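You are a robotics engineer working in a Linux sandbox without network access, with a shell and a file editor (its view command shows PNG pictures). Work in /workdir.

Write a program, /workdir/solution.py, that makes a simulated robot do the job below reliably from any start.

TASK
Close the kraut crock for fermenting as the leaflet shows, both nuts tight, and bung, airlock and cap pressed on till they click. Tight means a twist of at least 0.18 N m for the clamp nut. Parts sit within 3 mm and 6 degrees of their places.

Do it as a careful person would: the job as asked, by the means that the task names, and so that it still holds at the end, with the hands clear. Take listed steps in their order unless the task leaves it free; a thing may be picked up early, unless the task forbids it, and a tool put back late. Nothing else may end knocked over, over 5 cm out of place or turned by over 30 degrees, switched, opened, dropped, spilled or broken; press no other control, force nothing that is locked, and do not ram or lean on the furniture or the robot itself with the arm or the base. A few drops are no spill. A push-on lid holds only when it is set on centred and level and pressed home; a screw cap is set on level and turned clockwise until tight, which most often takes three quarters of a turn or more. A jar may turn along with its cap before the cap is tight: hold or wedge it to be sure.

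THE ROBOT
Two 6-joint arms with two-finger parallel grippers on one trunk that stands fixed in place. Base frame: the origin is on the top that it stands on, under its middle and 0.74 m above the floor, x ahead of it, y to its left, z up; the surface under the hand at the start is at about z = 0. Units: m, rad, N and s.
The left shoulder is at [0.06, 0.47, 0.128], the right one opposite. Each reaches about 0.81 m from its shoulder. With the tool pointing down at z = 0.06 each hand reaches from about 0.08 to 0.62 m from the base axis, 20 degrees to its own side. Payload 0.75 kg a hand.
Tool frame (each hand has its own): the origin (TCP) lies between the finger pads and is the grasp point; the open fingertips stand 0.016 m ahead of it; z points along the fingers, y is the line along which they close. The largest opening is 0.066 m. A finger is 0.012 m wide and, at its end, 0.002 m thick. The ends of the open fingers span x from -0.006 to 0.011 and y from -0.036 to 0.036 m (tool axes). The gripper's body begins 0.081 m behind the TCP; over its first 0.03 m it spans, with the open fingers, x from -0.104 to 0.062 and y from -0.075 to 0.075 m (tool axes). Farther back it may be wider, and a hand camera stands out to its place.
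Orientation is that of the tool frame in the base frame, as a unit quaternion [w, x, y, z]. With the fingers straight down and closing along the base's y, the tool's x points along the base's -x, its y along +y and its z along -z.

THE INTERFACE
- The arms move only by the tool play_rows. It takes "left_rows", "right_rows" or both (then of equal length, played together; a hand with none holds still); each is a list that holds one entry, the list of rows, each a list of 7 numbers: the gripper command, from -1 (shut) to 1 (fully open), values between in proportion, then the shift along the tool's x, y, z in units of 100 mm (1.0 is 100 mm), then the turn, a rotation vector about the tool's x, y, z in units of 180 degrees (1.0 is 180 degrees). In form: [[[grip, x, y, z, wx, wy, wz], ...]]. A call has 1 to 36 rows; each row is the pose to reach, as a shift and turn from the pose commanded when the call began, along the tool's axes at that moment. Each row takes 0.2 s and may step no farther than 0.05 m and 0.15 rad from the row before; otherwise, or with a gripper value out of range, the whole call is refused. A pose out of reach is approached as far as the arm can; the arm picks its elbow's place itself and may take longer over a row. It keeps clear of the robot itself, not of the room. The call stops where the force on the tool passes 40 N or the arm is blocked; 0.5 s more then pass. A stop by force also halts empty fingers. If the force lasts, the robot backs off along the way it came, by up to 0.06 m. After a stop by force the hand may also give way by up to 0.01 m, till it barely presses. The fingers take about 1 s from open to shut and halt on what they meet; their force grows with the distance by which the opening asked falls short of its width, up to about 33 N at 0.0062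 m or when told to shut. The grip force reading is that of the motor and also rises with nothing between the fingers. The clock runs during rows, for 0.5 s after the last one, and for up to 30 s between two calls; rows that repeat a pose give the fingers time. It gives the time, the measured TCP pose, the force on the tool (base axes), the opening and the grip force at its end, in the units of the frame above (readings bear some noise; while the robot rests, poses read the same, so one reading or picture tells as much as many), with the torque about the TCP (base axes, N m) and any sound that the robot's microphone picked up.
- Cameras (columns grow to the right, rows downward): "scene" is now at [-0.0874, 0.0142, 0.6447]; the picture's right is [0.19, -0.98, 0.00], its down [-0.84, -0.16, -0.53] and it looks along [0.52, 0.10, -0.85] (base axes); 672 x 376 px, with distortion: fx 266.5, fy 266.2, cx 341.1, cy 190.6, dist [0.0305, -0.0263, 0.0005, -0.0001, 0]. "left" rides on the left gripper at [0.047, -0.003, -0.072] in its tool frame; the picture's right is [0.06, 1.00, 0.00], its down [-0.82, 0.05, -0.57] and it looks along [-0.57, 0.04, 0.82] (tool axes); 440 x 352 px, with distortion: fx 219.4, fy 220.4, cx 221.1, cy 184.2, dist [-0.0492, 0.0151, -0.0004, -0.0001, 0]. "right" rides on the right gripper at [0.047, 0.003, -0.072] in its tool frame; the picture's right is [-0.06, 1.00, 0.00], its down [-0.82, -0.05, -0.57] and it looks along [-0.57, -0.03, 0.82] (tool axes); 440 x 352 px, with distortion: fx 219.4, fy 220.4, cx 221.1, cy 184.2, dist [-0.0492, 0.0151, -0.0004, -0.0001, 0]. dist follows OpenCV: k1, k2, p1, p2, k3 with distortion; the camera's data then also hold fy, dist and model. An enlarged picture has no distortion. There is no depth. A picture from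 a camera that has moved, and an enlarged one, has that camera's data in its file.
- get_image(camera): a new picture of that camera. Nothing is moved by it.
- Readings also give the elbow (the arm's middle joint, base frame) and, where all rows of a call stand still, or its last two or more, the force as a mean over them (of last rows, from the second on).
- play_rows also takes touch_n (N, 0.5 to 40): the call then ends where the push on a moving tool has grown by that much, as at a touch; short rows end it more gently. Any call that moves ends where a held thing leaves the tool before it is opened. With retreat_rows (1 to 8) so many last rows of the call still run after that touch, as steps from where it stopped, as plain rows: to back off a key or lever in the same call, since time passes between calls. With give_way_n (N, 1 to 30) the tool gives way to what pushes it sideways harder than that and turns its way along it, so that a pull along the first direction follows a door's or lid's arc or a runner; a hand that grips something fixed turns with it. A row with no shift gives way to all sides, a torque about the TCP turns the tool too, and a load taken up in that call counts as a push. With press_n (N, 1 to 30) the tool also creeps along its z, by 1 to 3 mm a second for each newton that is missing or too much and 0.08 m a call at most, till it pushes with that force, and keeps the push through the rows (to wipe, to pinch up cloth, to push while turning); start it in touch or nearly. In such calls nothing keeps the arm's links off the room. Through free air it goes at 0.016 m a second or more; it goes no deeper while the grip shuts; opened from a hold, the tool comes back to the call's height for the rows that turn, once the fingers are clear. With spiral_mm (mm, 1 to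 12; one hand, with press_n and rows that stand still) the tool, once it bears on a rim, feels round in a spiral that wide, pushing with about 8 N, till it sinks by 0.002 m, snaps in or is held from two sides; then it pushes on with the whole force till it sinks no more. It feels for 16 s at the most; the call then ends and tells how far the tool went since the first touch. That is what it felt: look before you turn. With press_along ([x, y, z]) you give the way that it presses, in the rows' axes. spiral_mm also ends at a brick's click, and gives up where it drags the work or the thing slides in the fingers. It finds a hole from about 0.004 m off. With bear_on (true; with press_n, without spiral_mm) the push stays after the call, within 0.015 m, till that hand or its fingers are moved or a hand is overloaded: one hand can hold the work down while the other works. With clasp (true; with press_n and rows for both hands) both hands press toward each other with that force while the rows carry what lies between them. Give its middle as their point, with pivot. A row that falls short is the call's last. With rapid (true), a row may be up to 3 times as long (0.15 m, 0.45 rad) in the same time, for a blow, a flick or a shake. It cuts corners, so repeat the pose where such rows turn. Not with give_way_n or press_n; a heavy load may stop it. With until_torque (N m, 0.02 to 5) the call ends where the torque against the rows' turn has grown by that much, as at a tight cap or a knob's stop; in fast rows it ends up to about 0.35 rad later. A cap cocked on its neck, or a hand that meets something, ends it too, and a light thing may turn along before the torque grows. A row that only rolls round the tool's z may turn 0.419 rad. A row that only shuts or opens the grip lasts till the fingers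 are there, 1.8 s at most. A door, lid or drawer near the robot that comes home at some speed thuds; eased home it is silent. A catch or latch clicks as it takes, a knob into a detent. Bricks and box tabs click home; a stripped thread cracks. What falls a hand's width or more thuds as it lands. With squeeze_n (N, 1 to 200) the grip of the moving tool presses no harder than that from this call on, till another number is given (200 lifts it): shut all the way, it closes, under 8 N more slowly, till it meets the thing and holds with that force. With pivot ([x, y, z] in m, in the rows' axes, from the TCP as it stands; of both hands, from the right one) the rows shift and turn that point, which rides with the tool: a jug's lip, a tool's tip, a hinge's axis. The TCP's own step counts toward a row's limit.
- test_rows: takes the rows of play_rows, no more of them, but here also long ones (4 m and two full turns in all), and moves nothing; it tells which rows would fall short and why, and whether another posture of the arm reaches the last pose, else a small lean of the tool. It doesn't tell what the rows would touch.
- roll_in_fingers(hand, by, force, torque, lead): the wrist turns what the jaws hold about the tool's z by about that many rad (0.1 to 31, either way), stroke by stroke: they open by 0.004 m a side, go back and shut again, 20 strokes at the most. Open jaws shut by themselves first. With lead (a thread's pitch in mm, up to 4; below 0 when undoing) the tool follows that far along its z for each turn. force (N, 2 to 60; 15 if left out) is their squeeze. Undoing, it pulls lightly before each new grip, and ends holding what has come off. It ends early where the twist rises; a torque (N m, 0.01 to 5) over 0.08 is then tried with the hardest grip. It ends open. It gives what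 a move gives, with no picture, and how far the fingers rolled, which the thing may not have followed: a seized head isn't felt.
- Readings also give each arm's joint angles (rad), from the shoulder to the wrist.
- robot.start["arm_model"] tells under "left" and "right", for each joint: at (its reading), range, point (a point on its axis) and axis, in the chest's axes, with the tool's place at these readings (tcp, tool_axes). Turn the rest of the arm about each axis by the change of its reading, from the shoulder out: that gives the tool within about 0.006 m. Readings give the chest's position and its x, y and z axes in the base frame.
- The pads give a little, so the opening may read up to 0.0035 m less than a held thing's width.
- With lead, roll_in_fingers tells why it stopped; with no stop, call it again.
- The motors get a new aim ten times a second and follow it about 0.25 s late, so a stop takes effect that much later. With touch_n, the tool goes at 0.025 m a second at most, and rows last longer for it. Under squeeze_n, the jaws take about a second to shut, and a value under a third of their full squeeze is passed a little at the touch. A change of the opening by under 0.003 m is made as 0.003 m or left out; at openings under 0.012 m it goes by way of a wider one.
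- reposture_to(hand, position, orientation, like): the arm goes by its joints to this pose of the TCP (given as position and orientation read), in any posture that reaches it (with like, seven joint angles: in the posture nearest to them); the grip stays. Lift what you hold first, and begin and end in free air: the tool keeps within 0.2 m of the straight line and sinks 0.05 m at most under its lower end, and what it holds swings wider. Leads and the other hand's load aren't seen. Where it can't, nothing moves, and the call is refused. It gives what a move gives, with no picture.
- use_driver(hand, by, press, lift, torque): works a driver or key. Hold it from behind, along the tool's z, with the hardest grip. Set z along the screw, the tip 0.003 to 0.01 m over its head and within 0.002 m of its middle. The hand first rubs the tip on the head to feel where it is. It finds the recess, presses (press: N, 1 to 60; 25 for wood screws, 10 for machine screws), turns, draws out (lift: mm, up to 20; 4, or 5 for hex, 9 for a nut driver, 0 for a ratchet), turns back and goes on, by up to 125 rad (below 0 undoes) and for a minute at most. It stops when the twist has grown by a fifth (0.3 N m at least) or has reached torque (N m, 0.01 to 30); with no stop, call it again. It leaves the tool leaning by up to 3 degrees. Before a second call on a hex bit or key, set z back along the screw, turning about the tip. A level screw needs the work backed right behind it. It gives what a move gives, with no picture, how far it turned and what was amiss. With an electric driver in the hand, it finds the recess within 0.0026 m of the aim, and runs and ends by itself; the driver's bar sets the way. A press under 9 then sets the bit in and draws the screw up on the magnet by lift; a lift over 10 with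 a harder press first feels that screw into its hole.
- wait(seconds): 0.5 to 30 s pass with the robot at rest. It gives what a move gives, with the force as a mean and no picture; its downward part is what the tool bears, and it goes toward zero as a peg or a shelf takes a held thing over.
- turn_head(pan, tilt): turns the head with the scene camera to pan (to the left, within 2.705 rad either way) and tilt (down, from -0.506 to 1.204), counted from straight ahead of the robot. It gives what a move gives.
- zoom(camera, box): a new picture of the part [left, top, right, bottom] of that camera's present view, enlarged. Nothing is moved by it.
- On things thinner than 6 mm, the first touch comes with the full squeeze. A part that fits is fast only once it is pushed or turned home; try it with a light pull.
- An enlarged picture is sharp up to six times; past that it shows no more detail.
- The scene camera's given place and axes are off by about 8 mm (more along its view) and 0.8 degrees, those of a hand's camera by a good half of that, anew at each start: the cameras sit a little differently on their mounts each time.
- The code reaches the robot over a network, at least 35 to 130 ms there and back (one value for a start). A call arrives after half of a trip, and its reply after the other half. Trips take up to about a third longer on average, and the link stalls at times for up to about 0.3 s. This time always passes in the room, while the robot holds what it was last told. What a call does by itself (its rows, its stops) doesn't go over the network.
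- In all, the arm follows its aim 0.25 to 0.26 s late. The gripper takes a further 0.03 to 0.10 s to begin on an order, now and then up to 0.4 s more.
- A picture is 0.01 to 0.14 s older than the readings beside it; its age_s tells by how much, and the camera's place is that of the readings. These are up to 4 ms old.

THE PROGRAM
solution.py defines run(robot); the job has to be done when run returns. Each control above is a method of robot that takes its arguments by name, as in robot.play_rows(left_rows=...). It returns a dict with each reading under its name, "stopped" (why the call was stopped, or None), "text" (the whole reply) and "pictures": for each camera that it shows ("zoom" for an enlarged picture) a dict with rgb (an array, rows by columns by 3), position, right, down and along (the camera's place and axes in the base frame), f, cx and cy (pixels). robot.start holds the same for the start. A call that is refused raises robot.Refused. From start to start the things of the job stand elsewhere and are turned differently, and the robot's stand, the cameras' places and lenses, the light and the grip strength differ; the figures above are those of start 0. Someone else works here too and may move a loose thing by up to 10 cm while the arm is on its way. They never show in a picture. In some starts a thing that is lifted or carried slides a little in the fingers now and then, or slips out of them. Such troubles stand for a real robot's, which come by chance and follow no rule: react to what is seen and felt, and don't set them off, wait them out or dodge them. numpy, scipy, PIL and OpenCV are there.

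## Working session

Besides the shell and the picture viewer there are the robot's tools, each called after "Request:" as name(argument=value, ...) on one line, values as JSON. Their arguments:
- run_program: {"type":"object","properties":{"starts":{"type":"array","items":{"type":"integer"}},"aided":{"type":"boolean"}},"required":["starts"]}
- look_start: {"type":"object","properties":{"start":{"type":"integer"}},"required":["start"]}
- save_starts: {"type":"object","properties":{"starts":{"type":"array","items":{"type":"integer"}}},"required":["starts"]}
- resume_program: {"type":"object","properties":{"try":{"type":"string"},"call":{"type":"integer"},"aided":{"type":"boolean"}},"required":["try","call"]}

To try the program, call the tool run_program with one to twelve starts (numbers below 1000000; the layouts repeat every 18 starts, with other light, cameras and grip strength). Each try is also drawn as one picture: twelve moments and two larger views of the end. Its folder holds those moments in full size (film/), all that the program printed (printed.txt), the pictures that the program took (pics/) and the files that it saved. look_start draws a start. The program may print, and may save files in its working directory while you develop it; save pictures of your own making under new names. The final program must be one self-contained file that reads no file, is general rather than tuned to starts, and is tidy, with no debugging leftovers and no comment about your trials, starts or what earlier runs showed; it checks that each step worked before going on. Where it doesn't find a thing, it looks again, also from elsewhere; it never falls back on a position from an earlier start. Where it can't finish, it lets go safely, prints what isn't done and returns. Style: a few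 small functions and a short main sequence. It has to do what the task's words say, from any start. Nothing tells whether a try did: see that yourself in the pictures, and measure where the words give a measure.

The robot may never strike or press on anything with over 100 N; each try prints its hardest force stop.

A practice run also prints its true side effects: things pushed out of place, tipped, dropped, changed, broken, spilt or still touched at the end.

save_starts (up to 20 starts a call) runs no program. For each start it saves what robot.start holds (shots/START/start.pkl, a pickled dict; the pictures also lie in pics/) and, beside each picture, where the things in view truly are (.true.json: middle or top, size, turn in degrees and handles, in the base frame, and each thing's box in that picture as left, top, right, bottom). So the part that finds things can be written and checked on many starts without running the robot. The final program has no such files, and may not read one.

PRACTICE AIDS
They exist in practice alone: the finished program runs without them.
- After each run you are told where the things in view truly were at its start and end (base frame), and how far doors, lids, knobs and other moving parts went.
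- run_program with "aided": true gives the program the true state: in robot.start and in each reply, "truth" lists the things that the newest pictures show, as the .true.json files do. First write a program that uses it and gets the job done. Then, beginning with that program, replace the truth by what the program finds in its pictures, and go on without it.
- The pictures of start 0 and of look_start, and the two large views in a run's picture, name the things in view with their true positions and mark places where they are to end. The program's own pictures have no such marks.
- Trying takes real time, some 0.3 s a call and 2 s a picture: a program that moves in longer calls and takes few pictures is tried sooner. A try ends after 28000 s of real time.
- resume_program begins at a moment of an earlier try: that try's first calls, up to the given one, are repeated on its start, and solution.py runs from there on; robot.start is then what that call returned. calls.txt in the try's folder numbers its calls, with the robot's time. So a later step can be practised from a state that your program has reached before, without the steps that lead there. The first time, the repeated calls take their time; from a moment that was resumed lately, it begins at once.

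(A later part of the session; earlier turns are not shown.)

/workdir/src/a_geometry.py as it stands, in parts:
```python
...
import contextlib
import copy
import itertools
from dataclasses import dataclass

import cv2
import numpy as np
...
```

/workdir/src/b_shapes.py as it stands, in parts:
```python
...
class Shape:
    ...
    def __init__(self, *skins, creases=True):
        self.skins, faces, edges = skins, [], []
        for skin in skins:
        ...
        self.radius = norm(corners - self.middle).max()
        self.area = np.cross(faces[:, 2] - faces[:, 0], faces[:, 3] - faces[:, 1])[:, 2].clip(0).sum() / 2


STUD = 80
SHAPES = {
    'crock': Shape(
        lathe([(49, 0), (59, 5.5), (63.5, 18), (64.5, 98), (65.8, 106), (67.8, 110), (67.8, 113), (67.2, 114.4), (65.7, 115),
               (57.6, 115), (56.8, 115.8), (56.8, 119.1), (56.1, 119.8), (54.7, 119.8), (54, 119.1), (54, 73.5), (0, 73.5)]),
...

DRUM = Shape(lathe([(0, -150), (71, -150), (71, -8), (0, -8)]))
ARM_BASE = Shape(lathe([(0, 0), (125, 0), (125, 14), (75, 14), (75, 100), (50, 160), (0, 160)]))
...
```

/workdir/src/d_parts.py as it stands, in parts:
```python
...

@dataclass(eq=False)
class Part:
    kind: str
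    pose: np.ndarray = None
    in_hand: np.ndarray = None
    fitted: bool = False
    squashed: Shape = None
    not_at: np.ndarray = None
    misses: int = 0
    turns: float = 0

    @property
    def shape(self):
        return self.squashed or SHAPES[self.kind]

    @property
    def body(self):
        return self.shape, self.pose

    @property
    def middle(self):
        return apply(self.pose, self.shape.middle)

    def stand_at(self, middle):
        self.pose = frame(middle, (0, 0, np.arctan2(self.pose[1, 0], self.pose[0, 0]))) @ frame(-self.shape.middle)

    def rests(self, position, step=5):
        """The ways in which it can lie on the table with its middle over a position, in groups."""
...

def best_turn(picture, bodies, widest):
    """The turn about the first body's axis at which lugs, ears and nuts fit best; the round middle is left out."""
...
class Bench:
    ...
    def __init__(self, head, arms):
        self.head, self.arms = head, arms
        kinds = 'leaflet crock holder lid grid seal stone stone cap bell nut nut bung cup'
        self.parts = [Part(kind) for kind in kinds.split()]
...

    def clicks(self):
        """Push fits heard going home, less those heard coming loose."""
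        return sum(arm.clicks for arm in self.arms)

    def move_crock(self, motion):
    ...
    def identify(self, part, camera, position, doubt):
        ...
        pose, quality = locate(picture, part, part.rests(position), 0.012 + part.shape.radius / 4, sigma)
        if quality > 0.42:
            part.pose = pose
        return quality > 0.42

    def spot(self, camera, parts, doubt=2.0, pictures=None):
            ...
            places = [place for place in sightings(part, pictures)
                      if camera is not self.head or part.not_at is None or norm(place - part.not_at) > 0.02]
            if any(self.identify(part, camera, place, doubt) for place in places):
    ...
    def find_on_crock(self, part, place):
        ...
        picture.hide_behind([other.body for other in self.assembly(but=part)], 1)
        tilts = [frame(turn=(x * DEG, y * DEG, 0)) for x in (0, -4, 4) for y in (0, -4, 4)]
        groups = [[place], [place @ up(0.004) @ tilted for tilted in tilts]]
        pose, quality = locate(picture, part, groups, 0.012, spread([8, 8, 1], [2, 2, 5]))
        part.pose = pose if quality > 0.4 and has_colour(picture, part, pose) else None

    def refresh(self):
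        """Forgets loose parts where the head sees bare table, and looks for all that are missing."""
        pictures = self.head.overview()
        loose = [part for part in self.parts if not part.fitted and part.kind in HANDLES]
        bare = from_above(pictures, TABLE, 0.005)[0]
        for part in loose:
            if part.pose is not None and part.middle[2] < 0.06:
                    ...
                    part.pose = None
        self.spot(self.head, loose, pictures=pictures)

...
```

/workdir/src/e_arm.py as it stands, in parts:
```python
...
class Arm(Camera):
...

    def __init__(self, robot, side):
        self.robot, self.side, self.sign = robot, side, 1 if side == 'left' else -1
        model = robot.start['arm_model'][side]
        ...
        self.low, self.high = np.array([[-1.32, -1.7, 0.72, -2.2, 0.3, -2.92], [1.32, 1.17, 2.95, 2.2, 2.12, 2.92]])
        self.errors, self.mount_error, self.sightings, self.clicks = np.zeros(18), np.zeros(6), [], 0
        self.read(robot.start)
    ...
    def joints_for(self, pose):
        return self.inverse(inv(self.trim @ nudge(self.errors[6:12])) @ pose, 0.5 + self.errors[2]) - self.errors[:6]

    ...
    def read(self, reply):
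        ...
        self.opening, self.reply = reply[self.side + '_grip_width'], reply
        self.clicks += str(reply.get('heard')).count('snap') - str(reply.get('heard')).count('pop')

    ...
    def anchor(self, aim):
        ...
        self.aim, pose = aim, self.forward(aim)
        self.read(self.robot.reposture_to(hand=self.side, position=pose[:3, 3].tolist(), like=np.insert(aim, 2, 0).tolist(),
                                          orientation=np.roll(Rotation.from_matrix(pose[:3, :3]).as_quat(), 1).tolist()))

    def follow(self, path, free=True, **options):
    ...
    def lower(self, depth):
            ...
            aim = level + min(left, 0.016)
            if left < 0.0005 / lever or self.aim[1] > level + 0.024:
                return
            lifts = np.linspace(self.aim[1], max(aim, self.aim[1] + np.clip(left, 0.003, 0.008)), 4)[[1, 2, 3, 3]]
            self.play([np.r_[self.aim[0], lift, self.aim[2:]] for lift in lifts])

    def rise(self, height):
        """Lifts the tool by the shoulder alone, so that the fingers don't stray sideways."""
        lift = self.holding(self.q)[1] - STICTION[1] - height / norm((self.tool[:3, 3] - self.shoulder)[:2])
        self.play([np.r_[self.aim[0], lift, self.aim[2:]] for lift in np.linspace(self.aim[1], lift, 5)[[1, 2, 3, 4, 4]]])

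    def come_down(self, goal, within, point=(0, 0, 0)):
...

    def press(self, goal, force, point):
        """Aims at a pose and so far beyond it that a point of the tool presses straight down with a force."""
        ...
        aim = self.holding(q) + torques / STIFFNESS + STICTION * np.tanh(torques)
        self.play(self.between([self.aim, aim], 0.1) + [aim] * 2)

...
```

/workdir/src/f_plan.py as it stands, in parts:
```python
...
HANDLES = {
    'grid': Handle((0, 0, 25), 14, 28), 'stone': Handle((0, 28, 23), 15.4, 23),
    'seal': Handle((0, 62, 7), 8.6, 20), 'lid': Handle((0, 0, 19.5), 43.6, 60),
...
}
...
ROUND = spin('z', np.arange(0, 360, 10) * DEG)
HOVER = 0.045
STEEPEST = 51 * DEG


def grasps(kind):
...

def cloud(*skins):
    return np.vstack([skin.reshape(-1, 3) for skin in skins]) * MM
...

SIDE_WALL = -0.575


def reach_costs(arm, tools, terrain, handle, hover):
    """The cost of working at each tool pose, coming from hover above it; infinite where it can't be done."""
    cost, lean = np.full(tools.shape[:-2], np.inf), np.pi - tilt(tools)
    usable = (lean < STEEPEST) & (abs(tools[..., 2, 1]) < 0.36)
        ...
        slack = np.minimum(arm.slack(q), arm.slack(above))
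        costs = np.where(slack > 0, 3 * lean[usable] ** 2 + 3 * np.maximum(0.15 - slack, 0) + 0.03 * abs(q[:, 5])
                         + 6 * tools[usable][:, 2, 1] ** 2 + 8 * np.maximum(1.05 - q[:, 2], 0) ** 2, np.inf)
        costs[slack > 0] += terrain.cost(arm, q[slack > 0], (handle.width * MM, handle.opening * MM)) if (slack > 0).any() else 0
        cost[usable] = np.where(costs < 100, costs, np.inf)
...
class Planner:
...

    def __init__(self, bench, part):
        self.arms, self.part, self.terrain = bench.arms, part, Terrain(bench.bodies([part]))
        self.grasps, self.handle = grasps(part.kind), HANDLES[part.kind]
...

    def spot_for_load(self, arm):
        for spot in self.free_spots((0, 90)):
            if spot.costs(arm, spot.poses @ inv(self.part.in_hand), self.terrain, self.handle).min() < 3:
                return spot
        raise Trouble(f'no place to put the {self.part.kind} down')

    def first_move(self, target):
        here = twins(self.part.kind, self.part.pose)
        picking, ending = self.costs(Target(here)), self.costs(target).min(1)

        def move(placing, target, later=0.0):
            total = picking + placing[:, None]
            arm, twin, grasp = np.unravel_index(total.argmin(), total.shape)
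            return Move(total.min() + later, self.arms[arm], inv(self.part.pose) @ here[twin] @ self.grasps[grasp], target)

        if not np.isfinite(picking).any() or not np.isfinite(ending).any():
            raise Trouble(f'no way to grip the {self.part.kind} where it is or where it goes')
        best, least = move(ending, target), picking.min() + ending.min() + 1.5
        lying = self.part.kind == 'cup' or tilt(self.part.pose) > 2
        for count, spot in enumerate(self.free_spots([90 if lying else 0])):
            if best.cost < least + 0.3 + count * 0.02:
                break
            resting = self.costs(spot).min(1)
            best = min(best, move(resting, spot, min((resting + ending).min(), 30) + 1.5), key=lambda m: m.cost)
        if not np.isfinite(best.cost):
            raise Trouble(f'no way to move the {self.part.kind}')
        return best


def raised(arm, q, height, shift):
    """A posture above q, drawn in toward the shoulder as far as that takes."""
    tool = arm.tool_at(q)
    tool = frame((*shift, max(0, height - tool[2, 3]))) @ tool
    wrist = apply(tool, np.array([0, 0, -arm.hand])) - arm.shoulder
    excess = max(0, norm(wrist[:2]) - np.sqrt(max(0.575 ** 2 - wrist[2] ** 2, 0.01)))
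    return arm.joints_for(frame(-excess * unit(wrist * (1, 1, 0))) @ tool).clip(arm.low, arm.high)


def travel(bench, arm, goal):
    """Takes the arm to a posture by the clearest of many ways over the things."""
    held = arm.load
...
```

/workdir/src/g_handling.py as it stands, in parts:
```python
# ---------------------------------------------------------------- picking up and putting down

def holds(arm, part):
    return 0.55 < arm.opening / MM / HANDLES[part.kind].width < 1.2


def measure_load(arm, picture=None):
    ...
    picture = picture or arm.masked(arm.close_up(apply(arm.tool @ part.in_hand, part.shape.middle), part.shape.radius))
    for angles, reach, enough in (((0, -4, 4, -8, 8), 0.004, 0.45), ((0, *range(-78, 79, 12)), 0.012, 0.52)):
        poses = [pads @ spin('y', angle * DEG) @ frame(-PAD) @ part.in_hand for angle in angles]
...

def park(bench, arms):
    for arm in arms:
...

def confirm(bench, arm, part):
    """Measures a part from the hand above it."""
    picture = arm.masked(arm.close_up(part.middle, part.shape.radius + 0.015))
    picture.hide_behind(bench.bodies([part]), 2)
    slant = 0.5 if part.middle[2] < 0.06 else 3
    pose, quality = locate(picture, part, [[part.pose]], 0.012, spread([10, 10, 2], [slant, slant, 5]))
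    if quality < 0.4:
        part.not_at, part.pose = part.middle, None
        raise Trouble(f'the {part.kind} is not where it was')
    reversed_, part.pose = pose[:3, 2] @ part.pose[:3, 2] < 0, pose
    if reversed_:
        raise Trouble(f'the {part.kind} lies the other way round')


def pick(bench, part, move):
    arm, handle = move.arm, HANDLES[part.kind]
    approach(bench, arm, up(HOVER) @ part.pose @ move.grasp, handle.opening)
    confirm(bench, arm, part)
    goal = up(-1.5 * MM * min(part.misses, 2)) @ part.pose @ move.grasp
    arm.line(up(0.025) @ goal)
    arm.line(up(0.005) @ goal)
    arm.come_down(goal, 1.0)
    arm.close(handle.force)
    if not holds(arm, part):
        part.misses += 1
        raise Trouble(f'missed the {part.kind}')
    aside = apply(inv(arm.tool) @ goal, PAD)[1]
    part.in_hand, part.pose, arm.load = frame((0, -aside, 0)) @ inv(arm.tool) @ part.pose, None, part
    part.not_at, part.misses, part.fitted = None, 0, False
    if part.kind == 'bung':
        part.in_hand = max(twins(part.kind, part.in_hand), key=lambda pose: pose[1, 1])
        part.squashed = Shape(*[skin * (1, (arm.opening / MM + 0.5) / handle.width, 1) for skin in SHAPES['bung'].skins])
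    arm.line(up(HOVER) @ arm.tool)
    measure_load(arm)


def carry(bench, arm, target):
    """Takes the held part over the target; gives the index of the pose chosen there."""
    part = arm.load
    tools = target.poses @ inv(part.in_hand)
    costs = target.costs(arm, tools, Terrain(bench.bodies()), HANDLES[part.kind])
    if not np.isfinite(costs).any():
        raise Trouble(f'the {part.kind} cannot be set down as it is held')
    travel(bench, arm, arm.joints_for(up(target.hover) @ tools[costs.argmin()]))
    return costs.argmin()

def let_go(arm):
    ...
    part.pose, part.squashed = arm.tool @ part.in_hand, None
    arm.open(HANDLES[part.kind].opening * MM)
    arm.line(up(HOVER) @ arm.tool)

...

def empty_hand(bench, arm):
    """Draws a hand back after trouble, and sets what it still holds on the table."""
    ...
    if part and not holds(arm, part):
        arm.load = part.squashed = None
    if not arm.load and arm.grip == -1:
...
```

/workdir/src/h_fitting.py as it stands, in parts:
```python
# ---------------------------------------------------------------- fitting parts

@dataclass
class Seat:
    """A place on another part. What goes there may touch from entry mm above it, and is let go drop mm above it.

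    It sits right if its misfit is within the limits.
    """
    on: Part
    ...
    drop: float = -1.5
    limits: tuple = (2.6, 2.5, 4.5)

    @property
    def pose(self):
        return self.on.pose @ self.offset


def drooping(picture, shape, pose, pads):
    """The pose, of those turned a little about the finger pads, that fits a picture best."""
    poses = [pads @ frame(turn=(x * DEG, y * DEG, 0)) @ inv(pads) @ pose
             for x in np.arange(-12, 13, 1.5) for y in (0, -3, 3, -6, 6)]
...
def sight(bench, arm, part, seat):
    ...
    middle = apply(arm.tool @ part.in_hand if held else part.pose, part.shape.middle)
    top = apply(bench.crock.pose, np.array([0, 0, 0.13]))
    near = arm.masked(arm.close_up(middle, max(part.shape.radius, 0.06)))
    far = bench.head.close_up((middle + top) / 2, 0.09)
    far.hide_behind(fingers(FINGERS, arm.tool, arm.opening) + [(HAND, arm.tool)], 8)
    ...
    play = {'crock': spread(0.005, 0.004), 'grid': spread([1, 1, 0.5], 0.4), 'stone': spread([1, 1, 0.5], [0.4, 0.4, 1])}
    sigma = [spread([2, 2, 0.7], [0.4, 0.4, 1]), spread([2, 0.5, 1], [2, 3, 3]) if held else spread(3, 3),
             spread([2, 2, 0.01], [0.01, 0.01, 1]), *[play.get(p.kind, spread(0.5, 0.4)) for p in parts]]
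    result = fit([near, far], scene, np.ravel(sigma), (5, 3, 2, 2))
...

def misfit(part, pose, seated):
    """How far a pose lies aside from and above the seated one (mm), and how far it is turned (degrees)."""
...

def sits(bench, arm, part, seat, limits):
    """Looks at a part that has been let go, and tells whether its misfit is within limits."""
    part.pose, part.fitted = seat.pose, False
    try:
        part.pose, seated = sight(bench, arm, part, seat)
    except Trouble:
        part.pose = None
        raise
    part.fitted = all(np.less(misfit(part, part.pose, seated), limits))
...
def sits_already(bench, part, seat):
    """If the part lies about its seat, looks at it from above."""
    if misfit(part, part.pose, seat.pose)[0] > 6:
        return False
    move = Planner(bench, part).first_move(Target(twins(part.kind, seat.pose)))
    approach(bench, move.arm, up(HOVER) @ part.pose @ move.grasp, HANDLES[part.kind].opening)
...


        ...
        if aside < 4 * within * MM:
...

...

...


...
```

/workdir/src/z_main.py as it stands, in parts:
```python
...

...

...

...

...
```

```bash
cd /workdir && cp -r src tmp/src_before_ctx && python3 - <<'E'
import re
def edit(f,*pairs):
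    s=open(f).read()
    for a,b in pairs:
        assert s.count(a)==1,(f,a,s.count(a))
        s=s.replace(a,b)
    open(f,'w').write(s)

edit('src/a_geometry.py',("import copy\nimport itertools\n","import copy\nimport functools\nimport itertools\nimport re\n"))

edit('src/b_shapes.py',("""        self.area = np.cross(faces[:, 2] - faces[:, 0], faces[:, 3] - faces[:, 1])[:, 2].clip(0).sum() / 2
""","""        self.area = np.cross(faces[:, 2] - faces[:, 0], faces[:, 3] - faces[:, 1])[:, 2].clip(0).sum() / 2

    def edges_within(self, radius):
        inner, kept = copy.copy(self), norm(self.points[:, :2]) < radius * MM
        inner.points, inner.along, inner.sides, inner.sharp = (a[kept] for a in (self.points, self.along, self.sides, self.sharp))
        return inner
"""),
("""DRUM = Shape(""","""# Deep in the crock, a stone's round edge can't be told from the foot of the wall.
SUNK_STONE = SHAPES['stone'].edges_within(46)
DRUM = Shape("""),
("        self.skins, faces, edges = skins, [], []","        faces, edges = [], []"))

edit('src/e_arm.py',
("def __init__(self, robot, side):\n        self.robot, self.side, self.sign = robot, side, 1 if side == 'left' else -1",
 "def __init__(self, robot, side, sounds):\n        self.robot, self.side, self.sign, self.sounds = robot, side, 1 if side == 'left' else -1, sounds"),
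("self.errors, self.mount_error, self.sightings, self.clicks = np.zeros(18), np.zeros(6), [], 0","self.errors, self.mount_error, self.sightings = np.zeros(18), np.zeros(6), []"),
("0.5 + self.errors[2])","0.35 + self.errors[2])"),
("        self.clicks += str(reply.get('heard')).count('snap') - str(reply.get('heard')).count('pop')",
 "        self.sounds += re.findall('snap|pop', str(reply.get('heard')))"),
("""        self.read(self.robot.reposture_to(hand=self.side, position=pose[:3, 3].tolist(), like=np.insert(aim, 2, 0).tolist(),
                                          orientation=np.roll(Rotation.from_matrix(pose[:3, :3]).as_quat(), 1).tolist()))""",
"""        self.read(self.robot.reposture_to(hand=self.side, position=pose[:3, 3].tolist(),
                                          orientation=np.roll(Rotation.from_matrix(pose[:3, :3]).as_quat(), 1).tolist(),
                                          like=list(self.reply[self.side + '_joint angles'])))"""),
("""            if left < 0.0005 / lever or self.aim[1] > level + 0.024:
                return
            lifts = np.linspace(self.aim[1], max(aim, self.aim[1] + np.clip(left, 0.003, 0.008)), 4)[[1, 2, 3, 3]]
            self.play([np.r_[self.aim[0], lift, self.aim[2:]] for lift in lifts])

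    def rise(self, height):
        \"\"\"Lifts the tool by the shoulder alone, so that the fingers don't stray sideways.\"\"\"
        lift = self.holding(self.q)[1] - STICTION[1] - height / norm((self.tool[:3, 3] - self.shoulder)[:2])
        self.play([np.r_[self.aim[0], lift, self.aim[2:]] for lift in np.linspace(self.aim[1], lift, 5)[[1, 2, 3, 4, 4]]])
""","""            if left < 0.0005 / lever or self.aim[1] > level + min(0.024, 0.008 + 0.036 * lever):
                return
            lifts = np.linspace(self.aim[1], max(aim, self.aim[1] + np.clip(left, 0.003, 0.008)), 4)[[1, 2, 3, 3]]
            try:
                self.play([np.r_[self.aim[0], lift, self.aim[2:]] for lift in lifts])
            except Trouble:
                return
"""),
("""    def press(self, goal, force, point):""","""    def press(self, goal, force, point):"""),
("        self.play(self.between([self.aim, aim], 0.1) + [aim] * 2)","        self.play(([] if force else self.between([self.aim, aim], 0.1)) + [aim] * 3)"),
)
E
python3 dev/mv.py 034_start16 0 99999 | grep -n "force" | head; grep -n "press" runs/034_start7/notes.txt | head -40
```

```text
113:[972]   press 0 [1.  0.2 3.2] Fz 6.2
114:[973]   press 6 [0.3 0.9 1. ] Fz 10.4
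115:[974]   press 10 [0.4 0.9 0.8] Fz 20.5
117:[975]   press 14 [0.2 0.9 0. ] Fz 31.4
125:[1027]   press 0 [-0.2 -0.6  1.6] Fz 10.2
126:[1028]   press 6 [-0.3 -0.5  1.2] Fz 17.7
128:[1029]   press 10 [-0.6 -0.5  0.3] Fz 20.3
129:[1030]   press 14 [-0.9 -0.5  0.2] Fz 21.7
149:[1187]   press 0 [ 0.8 -1.1  1. ] Fz 12.5
151:[1188]   press 6 [ 1.1 -0.9 -0.5] Fz 19.2
152:[1189]   press 10 [ 1.1 -0.9 -0.6] Fz 27.9
153:[1190]   press 14 [ 1.  -0.8 -0.6] Fz 19.4
154:[1191]   press 18 [ 1.  -0.8 -0.7] Fz 27.6
155:[1192]   press 22 [ 1.  -0.8 -0.8] Fz 39.5
159:[1209]   press 0 [ 0.7 -0.6  0.5] Fz 7.1
160:[1210]   press 6 [ 0.8 -0.4 -0.5] Fz 19.4
161:[1211]   press 10 [ 0.8 -0.3 -0.5] Fz 25.1
162:[1212]   press 14 [ 0.8 -0.3 -0.6] Fz 34.9
163:[1213]   press 18 [ 0.7 -0.2 -0.6] Fz 28.4
167:[1229]   press 0 [ 0.7 -0.2  0.5] Fz 7.7
168:[1230]   press 6 [ 0.6 -0.5 -0.6] Fz 11.8
169:[1231]   press 10 [ 0.6 -0.4 -0.7] Fz 23.8
170:[1232]   press 14 [ 0.7 -0.5 -0.9] Fz 31.4
171:[1233]   press 18 [ 0.7 -0.4 -1. ] Fz 33.7
177:[1264]   press 0 [ 0.9 -1.2  3.4] Fz 8.0
178:[1265]   press 6 [ 0.8 -0.9 -0.4] Fz 16.9
179:[1266]   press 10 [ 0.8 -0.8 -0.5] Fz 13.1
180:[1267]   press 14 [ 0.8 -0.7 -0.7] Fz 31.8
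184:[1284]   press 0 [ 1.3 -0.5  0.7] Fz 8.0
185:[1285]   press 6 [ 1.  -0.3 -0.5] Fz 6.1
186:[1286]   press 10 [ 1.1 -0.4 -0.8] Fz 21.8
187:[1287]   press 14 [ 1.1 -0.3 -0.8] Fz 31.9
188:[1288]   press 18 [ 1.  -0.3 -0.8] Fz 18.3
192:[1306]   press 0 [ 1.  -0.6 -0.6] Fz 10.1
193:[1307]   press 6 [ 1.  -0.7 -0.9] Fz 11.1
194:[1308]   press 10 [ 1.  -0.7 -1. ] Fz 21.2
200:[1337]   press 0 [ 0.5 -0.3 -0.3] Fz 11.4
201:[1338]   press 6 [ 0.4 -0.1 -0.5] Fz 13.0
202:[1339]   press 10 [ 0.3 -0.1 -0.6] Fz 23.8
203:[1340]   press 14 [ 0.4 -0.1 -0.7] Fz 35.1
```

```bash
cd /workdir && cat > tmp/q1.py <<'E'
# quality of confirm fits (the 'm' entries right before a pick) vs truth
import sys; sys.path.insert(0,'dev')
from util import *
import re,collections
D=collections.defaultdict(list)
for f in sorted(glob.glob('runs/03[47]_*/log.pkl')):
    L=pickle.load(open(f,'rb'))['log']; notes=open(f.replace('log.pkl','notes.txt')).read()
    picks=[(int(c),k) for c,k in re.findall(r'\[(\d+)\] picked (\w+)',notes)]
    for c,k in picks:
        es=[e for e in L if e['tag']=='m' and e['call']<c and e['kinds']==[k]]
        if not es: continue
        c0=es[-1]['call']; D[k].append((round(float(max(e['q'] for e in es if e['call']==c0)),2),f.split('/')[1][2:].replace('_start','/'),c0))
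for k,v in D.items(): print(k,len(v),'med',np.median([x[0] for x in v]),sorted(v)[:5])
E
python3 tmp/q1.py
```

```text
grid 24 med 0.93 [(0.63, '7/10', 81), (0.88, '4/6', 81), (0.89, '4/5', 80), (0.9, '7/11', 110), (0.91, '4/1', 87)]
stone 67 med 0.91 [(0.4, '7/16', 287), (0.46, '4/17', 227), (0.61, '7/0', 239), (0.65, '4/13', 198), (0.65, '4/5', 333)]
seal 18 med 1.0 [(0.92, '4/5', 448), (0.92, '4/8', 359), (0.97, '4/16', 627), (0.98, '4/16', 591), (0.99, '4/7', 273)]
lid 14 med 0.96 [(0.88, '4/9', 346), (0.89, '4/13', 432), (0.93, '4/1', 333), (0.93, '4/9', 316), (0.94, '4/16', 710)]
nut 17 med 0.76 [(0.59, '4/16', 753), (0.64, '4/1', 593), (0.66, '4/6', 419), (0.71, '4/4', 501), (0.72, '4/16', 1117)]
bung 13 med 0.83 [(0.68, '4/1', 3669), (0.69, '4/16', 1656), (0.75, '4/9', 1564), (0.79, '4/14', 1493), (0.82, '4/14', 1597)]
cup 10 med 0.635 [(0.47, '4/16', 1722), (0.56, '4/14', 1674), (0.56, '4/6', 1927), (0.6, '4/4', 1262), (0.63, '4/1', 3748)]
bell 12 med 0.985 [(0.87, '4/6', 2015), (0.88, '4/4', 1311), (0.93, '4/8', 1423), (0.94, '4/4', 1339), (0.97, '4/1', 3801)]
cap 11 med 0.98 [(0.82, '4/8', 1474), (0.93, '4/1', 3884), (0.95, '4/7', 1119), (0.95, '4/7', 1148), (0.96, '4/6', 2063)]
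```

```bash
cd /workdir && cat > dev/ed.py <<'E'
def edit(f,*pairs):
    f='/workdir/'+f; s=open(f).read()
    for a,b in pairs:
        assert s.count(a)==1,(f,a,s.count(a))
        s=s.replace(a,b)
    open(f,'w').write(s)
E
python3 - <<'E'
import sys; sys.path.insert(0,'dev')
from ed import edit
edit('src/d_parts.py',
("""class Part:
    kind: str
    pose: np.ndarray = None
    in_hand: np.ndarray = None
    fitted: bool = False
    squashed: Shape = None
    not_at: np.ndarray = None
    misses: int = 0
    turns: float = 0

    @property
    def shape(self):
        return self.squashed or SHAPES[self.kind]
""","""class Part:
    \"\"\"Its pose is None while it is held or not found. In the hand, it was gripped as planned and lies as in_hand.\"\"\"
    kind: str
    pose: np.ndarray = None
    in_hand: np.ndarray = None
    planned: np.ndarray = None
    not_at: tuple = ()
    at_crock: bool = False
    sunk: bool = False
    jammed: bool = False
    fitted: bool = False
    misses: int = 0
    turns: float = 0

    @property
    def shape(self):
        return SUNK_STONE if self.sunk else SHAPES[self.kind]

    @property
    def least_quality(self):
        \"\"\"The fit from which it counts as seen; the clear cup shows few edges.\"\"\"
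        return 0.42 if self.kind == 'cup' else 0.53

    def forget(self):
        self.not_at, self.pose, self.sunk, self.fitted = (*self.not_at, self.middle), None, False, False
"""),
("""    def clicks(self):
        \"\"\"Push fits heard going home, less those heard coming loose.\"\"\"
        return sum(arm.clicks for arm in self.arms)
""","""    def loose(self):
        return [part for part in self.parts if not part.fitted and part.kind in HANDLES]

    def clicked(self):
        \"\"\"Whether more push fits were heard going home than coming loose.\"\"\"
        return self.sounds.count('snap') > self.sounds.count('pop')
"""),
("        self.head, self.arms = head, arms\n","        self.head, self.arms, self.sounds = head, arms, arms[0].sounds\n"),
("""        if quality > 0.42:
            part.pose = pose
        return quality > 0.42
""","""        uv = picture.pixels(pose, part.shape.cloud)[0]
        if quality > part.least_quality and ((uv > 0) & (uv < picture.size)).all(1).mean() > 0.7:
            part.pose, part.at_crock = pose, False
            return True
        return False
"""),
("""                      if camera is not self.head or part.not_at is None or norm(place - part.not_at) > 0.02]""",
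 """                      if camera is not self.head or all(norm(place - wrong) > 0.02 for wrong in part.not_at)]"""),
("""        part.pose = pose if quality > 0.4 and has_colour(picture, part, pose) else None
""","""        if quality > {'stone': 0.6}.get(part.kind, 0.4) and (part.kind == 'cup' or has_colour(picture, part, pose)):
            part.pose = pose
"""),
("""        pictures = self.head.overview()
        loose = [part for part in self.parts if not part.fitted and part.kind in HANDLES]
        bare = from_above(pictures, TABLE, 0.005)[0]
        for part in loose:""","""        pictures = self.head.overview()
        bare = from_above(pictures, TABLE, 0.005)[0]
        for part in self.loose():"""),
("        self.spot(self.head, loose, pictures=pictures)","        self.spot(self.head, self.loose(), pictures=pictures)"),
)

edit('src/f_plan.py',
("'stone': Handle((0, 28, 23), 15.4, 23)","'stone': Handle((0, 28, 25), 15.4, 23)"),
("""        costs = np.where(slack > 0, 3 * lean[usable] ** 2 + 3 * np.maximum(0.15 - slack, 0) + 0.03 * abs(q[:, 5])
                         + 6 * tools[usable][:, 2, 1] ** 2 + 8 * np.maximum(1.05 - q[:, 2], 0) ** 2, np.inf)
""","""        stretch = np.maximum(1 - np.minimum(q, above)[:, 2], 0)
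        costs = np.where(slack > 0, 3 * lean[usable] ** 2 + 3 * np.maximum(0.15 - slack, 0) + 0.03 * abs(q[:, 5])
                         + 6 * tools[usable][:, 2, 1] ** 2 + 30 * stretch ** 2, np.inf)
"""),
)
s=open('src/f_plan.py').read()
a=s.index("    def spot_for_load(self, arm):"); b=s.index("def raised(")
s=s[:a]+'''    def spot_for_load(self, arm):
        """A target on the table for the held part; one that hangs askew may be stood on its edge to fall flat."""
        part, spots = self.part, list(itertools.islice(self.free_spots((0, 90)), 150))
        for askew, spot in itertools.product((0, 20, -20, 40, -40), spots):
            tools = spot.poses @ inv(part.in_hand) @ nudge_about(PAD, np.eye(6)[4] * askew * DEG)
            tools = up(-np.array([apply(tool @ part.in_hand, part.shape.cloud)[:, 2].min() for tool in tools])) @ tools
            if spot.costs(arm, tools, self.terrain, self.handle).min() < 3:
                return Target(tools @ part.in_hand)
        raise Trouble(f'no place to put the {part.kind} down')

    @functools.cached_property
    def picking(self):
        return self.costs(Target(twins(self.part.kind, self.part.pose)))

    def can_pick(self):
        return np.isfinite(self.picking).any()

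    def move(self, target, placing, later=0.0):
        """The best move to a target, given the costs of placing by arm and grasp, and of what has to follow."""
        total = self.picking + placing[:, None]
        arm, twin, grasp = np.unravel_index(total.argmin(), total.shape)
        return Move(total.min() + later, self.arms[arm], twins(self.part.kind, np.eye(4))[twin] @ self.grasps[grasp], target)

    def table_moves(self):
        """Moves to free spots, each with the costs of gripping the part there."""
        for spot in self.free_spots([90 if self.part.kind == 'cup' or tilt(self.part.pose) > 2 else 0]):
            resting = self.costs(spot).min(1)
            yield self.move(spot, resting), resting

    def first_move(self, target):
        ending = self.costs(target).min(1)
        best, least = self.move(target, ending), self.picking.min() + ending.min() + REGRIP
        for count, (move, resting) in enumerate(self.table_moves()):
            if best.cost < least + 0.3 + count * 0.02 or np.isinf(least):
                break
            move.cost += min((resting + ending).min(), 30) + REGRIP
            best = min(best, move, key=lambda m: m.cost)
        if not np.isfinite(best.cost):
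            raise Trouble(f'no way to move the {self.part.kind}')
        return best


'''+s[b:]
s=s.replace("HOVER = 0.045\n","HOVER = 0.045\nREGRIP = 0.7\nSIDE_WALL = -0.575\n").replace("\n\nSIDE_WALL = -0.575\n\n\ndef reach_costs","\n\ndef reach_costs")
open('src/f_plan.py','w').write(s)

s=open('src/g_handling.py').read()
a=s.index("    for angles, reach, enough in"); b=s.index("def park(")
s=s[:a]+'''    fits = [(0.4, part.in_hand)]
    for angles, reach, sway, doubt in (([0], 0.005, 0.3, 0), ([0, -4, 4, -8, 8], 0.004, 1, 0.08), ([0, *range(-78, 79, 12)], 0.012, 1, 0.18)):
        if max(quality for quality, _ in fits) < 0.9 - doubt:
            poses = [pads @ spin('y', angle * DEG) @ frame(-PAD) @ part.in_hand for angle in angles]
            pose, quality = measure_one(picture, part.shape, poses, reach, spread([3, 0.5, 3], sway * np.array([1.5, 4, 3])), pads)
            fits.append((quality - doubt, inv(arm.tool) @ pose))
        if part.kind == 'bung':
            break
    part.in_hand = max(fits, key=lambda found: found[0])[1]


'''+s[b:]
open('src/g_handling.py','w').write(s)
E
grep -n "SIDE_WALL" src/*.py
```

```text
src/f_plan.py:22:SIDE_WALL = -0.575
src/f_plan.py:59:        heights[:, :self.cells(np.array([0, SIDE_WALL]))[1]] = 1
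```

```bash
cd /workdir && python3 - <<'E'
import sys; sys.path.insert(0,'dev')
from ed import edit
s=open('src/h_fitting.py').read()
a=s.index("def misfit("); b=s.index("def sits(")
mis=s[a:b]; open('src/h_fitting.py','w').write(s[:a]+s[b:])
edit('src/f_plan.py',("def cloud(*skins):",mis+"def cloud(*skins):"),
("""    def __init__(self, bench, part):
        self.arms, self.part, self.terrain = bench.arms, part, Terrain(bench.bodies([part]))""",
"""    def __init__(self, bench, part, ignoring=()):
        self.arms, self.part, self.terrain = bench.arms, part, Terrain(bench.bodies([part, *ignoring]))"""),
("""@dataclass
class Target:""","""def cheapest(costs, task):
    if not np.isfinite(costs).any():
        raise Trouble(f'no room to {task}')
    return np.unravel_index(costs.argmin(), costs.shape)


@dataclass
class Target:"""))
s=open('src/g_handling.py').read()
a=s.index("def confirm("); b=s.index("def empty_hand(")
s=s[:a]+'''def confirm(bench, arm, part):
    """Measures a part from the hand above it. It is trouble if it lies otherwise than the grip was planned for."""
    picture = arm.masked(arm.close_up(part.middle, part.shape.radius + 0.015))
    picture.hide_behind(bench.bodies([part]), 2)
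    expected, on_table = part.pose, part.middle[2] < 0.06
    sigma = spread([10, 10, 2], [0.5, 0.5, 5] if on_table else [3, 3, 5])
    pose, quality = locate(picture, part, [[expected]], 0.012, sigma)
    if quality < 0.75:
        other, rival = locate(picture, part, part.rests(part.middle) if on_table else [askew(expected)], 0.018, sigma)
        pose, quality = (other, rival) if rival > quality + 0.1 else (pose, quality)
    if quality < (part.least_quality if on_table else 0.4):
        part.forget()
        bench.spot(arm, [part])
        raise Trouble(f'the {part.kind} is not where it was')
    part.pose = pose
    if misfit(part, pose, expected)[2] > 15:
        raise Trouble(f'the {part.kind} lies otherwise than it seemed')


def pick(bench, part, move):
    arm, handle = move.arm, HANDLES[part.kind]
    approach(bench, arm, up(HOVER) @ part.pose @ move.grasp, CLEAR_VIEW if part.sunk else handle.opening)
    confirm(bench, arm, part)
    arm.open(handle.opening * MM)
    goal = up(-1.5 * MM * min(part.misses, 2)) @ part.pose @ move.grasp
    arm.line(up(0.025) @ goal)
    arm.line(up(0.005) @ goal)
    arm.come_down(goal, 1.0)
    arm.close(handle.force)
    if not holds(arm, part):
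        part.misses += 1
        raise Trouble(f'missed the {part.kind}')
    aside = apply(inv(arm.tool) @ goal, PAD)[1]
    part.in_hand, part.planned = frame((0, -aside, 0)) @ inv(arm.tool) @ part.pose, inv(move.grasp)
    part.pose, part.not_at, part.misses, arm.load = None, (), 0, part
    part.fitted = part.sunk = part.jammed = False
    arm.line(up(HOVER) @ arm.tool)
    measure_load(arm)


def carry(bench, arm, target):
    """Takes the held part over the target; gives the index of the pose chosen there."""
    part, terrain = arm.load, Terrain(bench.bodies())
    as_planned = all(np.less(misfit(part, part.in_hand, part.planned), (5, 5, 7)))
    tools = target.poses @ inv(np.array([part.in_hand, part.planned][:1 + as_planned]))[:, None]
    costs = target.costs(arm, tools, terrain, HANDLES[part.kind]) + 50 * np.arange(len(tools))[:, None]
    best = cheapest(costs, f'set the {part.kind} down as it is held')
    travel(bench, arm, arm.joints_for(up(target.hover) @ tools[best]))
    return best[1]


def let_go(arm):
    arm.relax()
    part, arm.load = arm.load, None
    part.pose = arm.tool @ part.in_hand
    arm.open(HANDLES[part.kind].opening * MM)
    arm.line(up(HOVER) @ arm.tool)


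def put_down(bench, arm, target):
    part = arm.load
    part.at_crock = part.sunk = False
    pose = target.poses[carry(bench, arm, target)]
    measure_load(arm)
    arm.line(up(0.008) @ pose @ inv(part.in_hand))
    arm.come_down(up(0.003) @ pose @ inv(part.in_hand), 1.5)
    arm.lower(0.006)
    let_go(arm)
    part.pose = pose


def make_room(bench, part):
    """Sets aside the nearest of the loose parts that keep the hands from a part."""
    others = [other for other in bench.loose() if other is not part and other.pose is not None]
    others.sort(key=lambda other: norm(other.middle - part.middle) - other.shape.radius)
    for other in others[:3] * int(Planner(bench, part, others[:3]).can_pick()):
        for move, _ in itertools.islice(Planner(bench, other).table_moves(), 60):
            if move.cost < 20 and norm(move.target.poses[0, :3, 3] - part.middle) > 0.15:
                pick(bench, other, move)
                return put_down(bench, move.arm, move.target)
    part.forget()
    raise Trouble(f'no way to grip the {part.kind} where it seems to be')


def fetch(bench, part, target):
    """Gets the part into a hand that can take it to the target."""
    for _ in range(6):
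        planner = Planner(bench, part)
        if not planner.can_pick():
            make_room(bench, part)
            continue
        move = planner.first_move(target)
        pick(bench, part, move)
        if move.target is target:
            return move.arm
        put_down(bench, move.arm, move.target)
    raise Trouble(f'no grip found for the {part.kind}')


'''+s[b:]
s=s.replace("arm.load = part.squashed = None","arm.load = None")
s=s.replace("""putting down

def holds""","""putting down

CLEAR_VIEW = 50


def holds""")
open('src/g_handling.py','w').write(s)

edit('src/d_parts.py',
("""        tilts = [frame(turn=(x * DEG, y * DEG, 0)) for x in (0, -4, 4) for y in (0, -4, 4)]
        groups = [[place], [place @ up(0.004) @ tilted for tilted in tilts]]
        pose, quality = locate(picture, part, groups, 0.012, spread([8, 8, 1], [2, 2, 5]))
""","""        pose, quality = locate(picture, part, [[place], askew(place @ up(0.004))], 0.012, spread([8, 8, 1], [2, 2, 5]))
"""),
("""def best_turn(""","""def askew(pose):
    \"\"\"A pose, and the same tipped over a little in many ways.\"\"\"
    return [pose @ frame(turn=(x * DEG, y * DEG, 0)) for x, y in itertools.product((0, -5, 5, -11, 11, -18, 18), repeat=2)]


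def best_turn("""))

edit('src/h_fitting.py',
("""    It sits right if its misfit is within the limits.
    \"\"\"""","""    It has gone in if it lies no more than leeway (mm) aside and short, and sits right if its misfit is within the limits.
    \"\"\""""),
("""    limits: tuple = (2.6, 2.5, 4.5)
""","""    limits: tuple = (2.6, 2.5, 4.5)
    leeway: tuple = (2.5, 3)
"""),
("""        return self.on.pose @ self.offset
""","""        return self.on.pose @ self.offset

    def target(self, bench, part):
        drop = max(self.drop, 0)
        return Target(twins(part.kind, self.pose @ up(drop * MM)), (self.entry - drop + 14) * MM, bench.head.viewpoint[:3, 3])
"""),
("""    top = apply(bench.crock.pose, np.array([0, 0, 0.13]))
""","""    top = apply(bench.crock.pose, np.array([0, 0, 0.13]))
    part.sunk = part.kind == 'stone' and middle[2] < 0.115
"""),
("""    sigma = [spread([2, 2, 0.7], [0.4, 0.4, 1]), spread([2, 0.5, 1], [2, 3, 3]) if held else spread(3, 3),
""","""    sway = 0.3 if part.kind in ('bung', 'bell') else [2, 3, 3]
    sigma = [spread([2, 2, 0.7], [0.4, 0.4, 1]), spread([2, 0.5, 1], sway) if held else spread(3, 3),
"""),
("""    part.pose, part.fitted = seat.pose, False
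    try:
        part.pose, seated = sight(bench, arm, part, seat)
    except Trouble:
        part.pose = None
        raise""","""    arm.open(max(HANDLES[part.kind].opening, CLEAR_VIEW) * MM)
    part.pose, part.fitted = seat.pose, False
    try:
        part.pose, seated = sight(bench, arm, part, seat)
    except Trouble:
        part.forget()
        raise"""),
("""    if misfit(part, part.pose, seat.pose)[0] > 6:
        return False
    move = Planner(bench, part).first_move(Target(twins(part.kind, seat.pose)))
    approach(bench, move.arm, up(HOVER) @ part.pose @ move.grasp, HANDLES[part.kind].opening)
    return sits(bench, move.arm, part, seat, seat.limits)
""","""    if part.jammed or not all(np.less(misfit(part, part.pose, seat.pose), (6, 10, 12))):
        return False
    planner, target = Planner(bench, part), seat.target(bench, part)
    side, twin, grasp = cheapest(planner.costs(target), f'look at the {part.kind}')
    arm = bench.arms[side]
    approach(bench, arm, up(max(target.hover, 0.035)) @ target.poses[twin] @ planner.grasps[grasp], CLEAR_VIEW)
    return sits(bench, arm, part, seat, seat.limits)
"""),
("""        aside = norm((goal @ part.in_hand - pose)[:2, 3])
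""","""        aside = norm((goal @ part.in_hand - pose)[:2, 3])
        if misfit(part, part.in_hand, part.planned)[2] > 20 or arm.slack(arm.joints_for(goal)) < -0.16:
            raise Trouble(f'the {part.kind} has shifted too far in the fingers')
"""),
("""    drop = max(seat.drop, 0)
    target = Target(twins(part.kind, seat.pose @ up(drop * MM)), (seat.entry - drop + 14) * MM, bench.head.viewpoint[:3, 3])
    arm = fetch(bench, part, target)
    twin = twins(part.kind, np.eye(4))[carry(bench, arm, target)]
    depth = max(drop, seat.entry - 6)
""","""    target, depth = seat.target(bench, part), max(seat.drop, seat.entry - 6, 0)
    arm, part.at_crock = fetch(bench, part, target), True
    twin = twins(part.kind, np.eye(4))[carry(bench, arm, target)]
"""),
("""        aside, above, turned = misfit(part, pose, seated)
        if above < max((depth + seat.entry) / 2, depth + 1.5) and aside < 2.5 and turned < 5:
""","""        if all(np.less(misfit(part, pose, seated @ up(depth * MM)), (*seat.leeway, 5))):
"""),
("""    \"\"\"Presses ever harder until there is a click.\"\"\"
    with contextlib.suppress(Trouble):
        for force in (0, 6, 10, 14, 18, 22, 25):
            arm.press(goal, force, point)
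            if force >= 14 and bench.clicks() > 0:
                break
""","""    \"\"\"Presses ever harder until there is a click. If that is the last sound, all that lies beneath is home too.\"\"\"
    with contextlib.suppress(Trouble):
        for force in (0, 6, 12, 18, 26):
            arm.press(goal, force, point)
            if force >= 12 and bench.clicked():
                break
    if bench.sounds[-1:] == ['snap']:
        del bench.sounds[:-1]
"""),
("""    if not np.isfinite(costs).any():
        raise Trouble(f'no room to press on the {part.kind}')
    side, turn, lean = np.unravel_index(costs.argmin(), costs.shape)
""","""    side, turn, lean = cheapest(costs, f'press on the {part.kind}')
"""),
("up(0.03) @ seat.pose @ tool, HANDLES[part.kind].opening)","up(0.03) @ seat.pose @ tool, CLEAR_VIEW)"),
("""        arm.open(HANDLES[part.kind].opening * MM)
    if not sits(bench, arm, part, seat, HOME if bench.clicks() > 0 else seat.limits):""",
"""    if not sits(bench, arm, part, seat, HOME if bench.clicked() else seat.limits):"""),
("""HOME = (2.6, 2.5, 5)


""",""),
("""fitting parts

@dataclass""","""fitting parts

HOME = (2.6, 2.5, 5)


@dataclass"""),
("""        if bench.clicks() < 1:
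            press_top(bench, part, seat, opening)
    part.fitted = bench.clicks() > 0
    if not part.fitted:
        raise Trouble(f'the {part.kind} did not click')
    for arm in bench.arms:
        arm.clicks = 0
""","""        if not bench.clicked():
            press_top(bench, part, seat, opening)
    if not bench.clicked():
        part.fitted, part.jammed = False, True
        raise Trouble(f'the {part.kind} did not click')
    bench.sounds.clear()
"""),
)
edit('src/z_main.py',
("TRIES = 8","TRIES = 12"),
("""    arms = [Arm(robot, side) for side in ('left', 'right')]
""","""    sounds = []
    arms = [Arm(robot, side, sounds) for side in ('left', 'right')]
"""),
("        part.not_at = None\n","        part.not_at = ()\n"),
("""    clear_hands(bench)
    bench.follow_crock()
    bench.refresh()
    if part.pose is None:
        bench.find""","""    clear_hands(bench)
    if bench.crock.pose is None:
        look_about(bench, bench.crock)
    bench.follow_crock()
    bench.refresh()
    if part.pose is None and part.at_crock:
        bench.find"""),
("        except (Trouble, bench.head.robot.Refused) as trouble:","        except Exception as trouble:"),
("""Seat(crock, frame((x * MM, 0, 0.1405)), 8.2, 0, (2, 2, 8))""","""Seat(crock, frame((x * MM, 0, 0.1405)), 8.2, 0, (2, 2, 8))"""),
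("Seat(crock, up(0.115), 5, 2.8, (2.2, 1.6, 1.6))","Seat(crock, up(0.115), 5, 2.8, (2.2, 1.6, 1.6), (1.1, 3.7))"),
("Seat(lid, up(0.0145), 11, 4, proud)","Seat(lid, up(0.0145), 11, 4, (5, 7, 12))"),
("Seat(cup, up(0.025), 34, 18, (2.8, 2.5, 6))","Seat(cup, up(0.025), 34, 26, (2.8, 2.5, 6))"),
("Seat(cup, up(0.052), 7, 4, proud)","Seat(cup, up(0.052), 7, 4, proud, (2.5, 1.5))"),
)
E
grep -n "Arm(" dev/*.py tmp/p1.py | cut -c1-120
```

```text
dev/lib.py:688:class Arm(Camera):
dev/lib.py:1624:    arms = [Arm(robot, side) for side in ('left', 'right')]
dev/util.py:25:    arms=[Arm(R,s) for s in('left','right')]; b=Bench(None,arms)
dev/x_collect.py:5:    arms=[Arm(robot,s) for s in('left','right')]
dev/x_dev.py:78:    arms=[Arm(robot,s) for s in('left','right')]; head=Head.__new__(Head); head.robot=robot; head.lens=P
tmp/p1.py:5:    arms=[Arm(Fake,s) for s in('left','right')]
```

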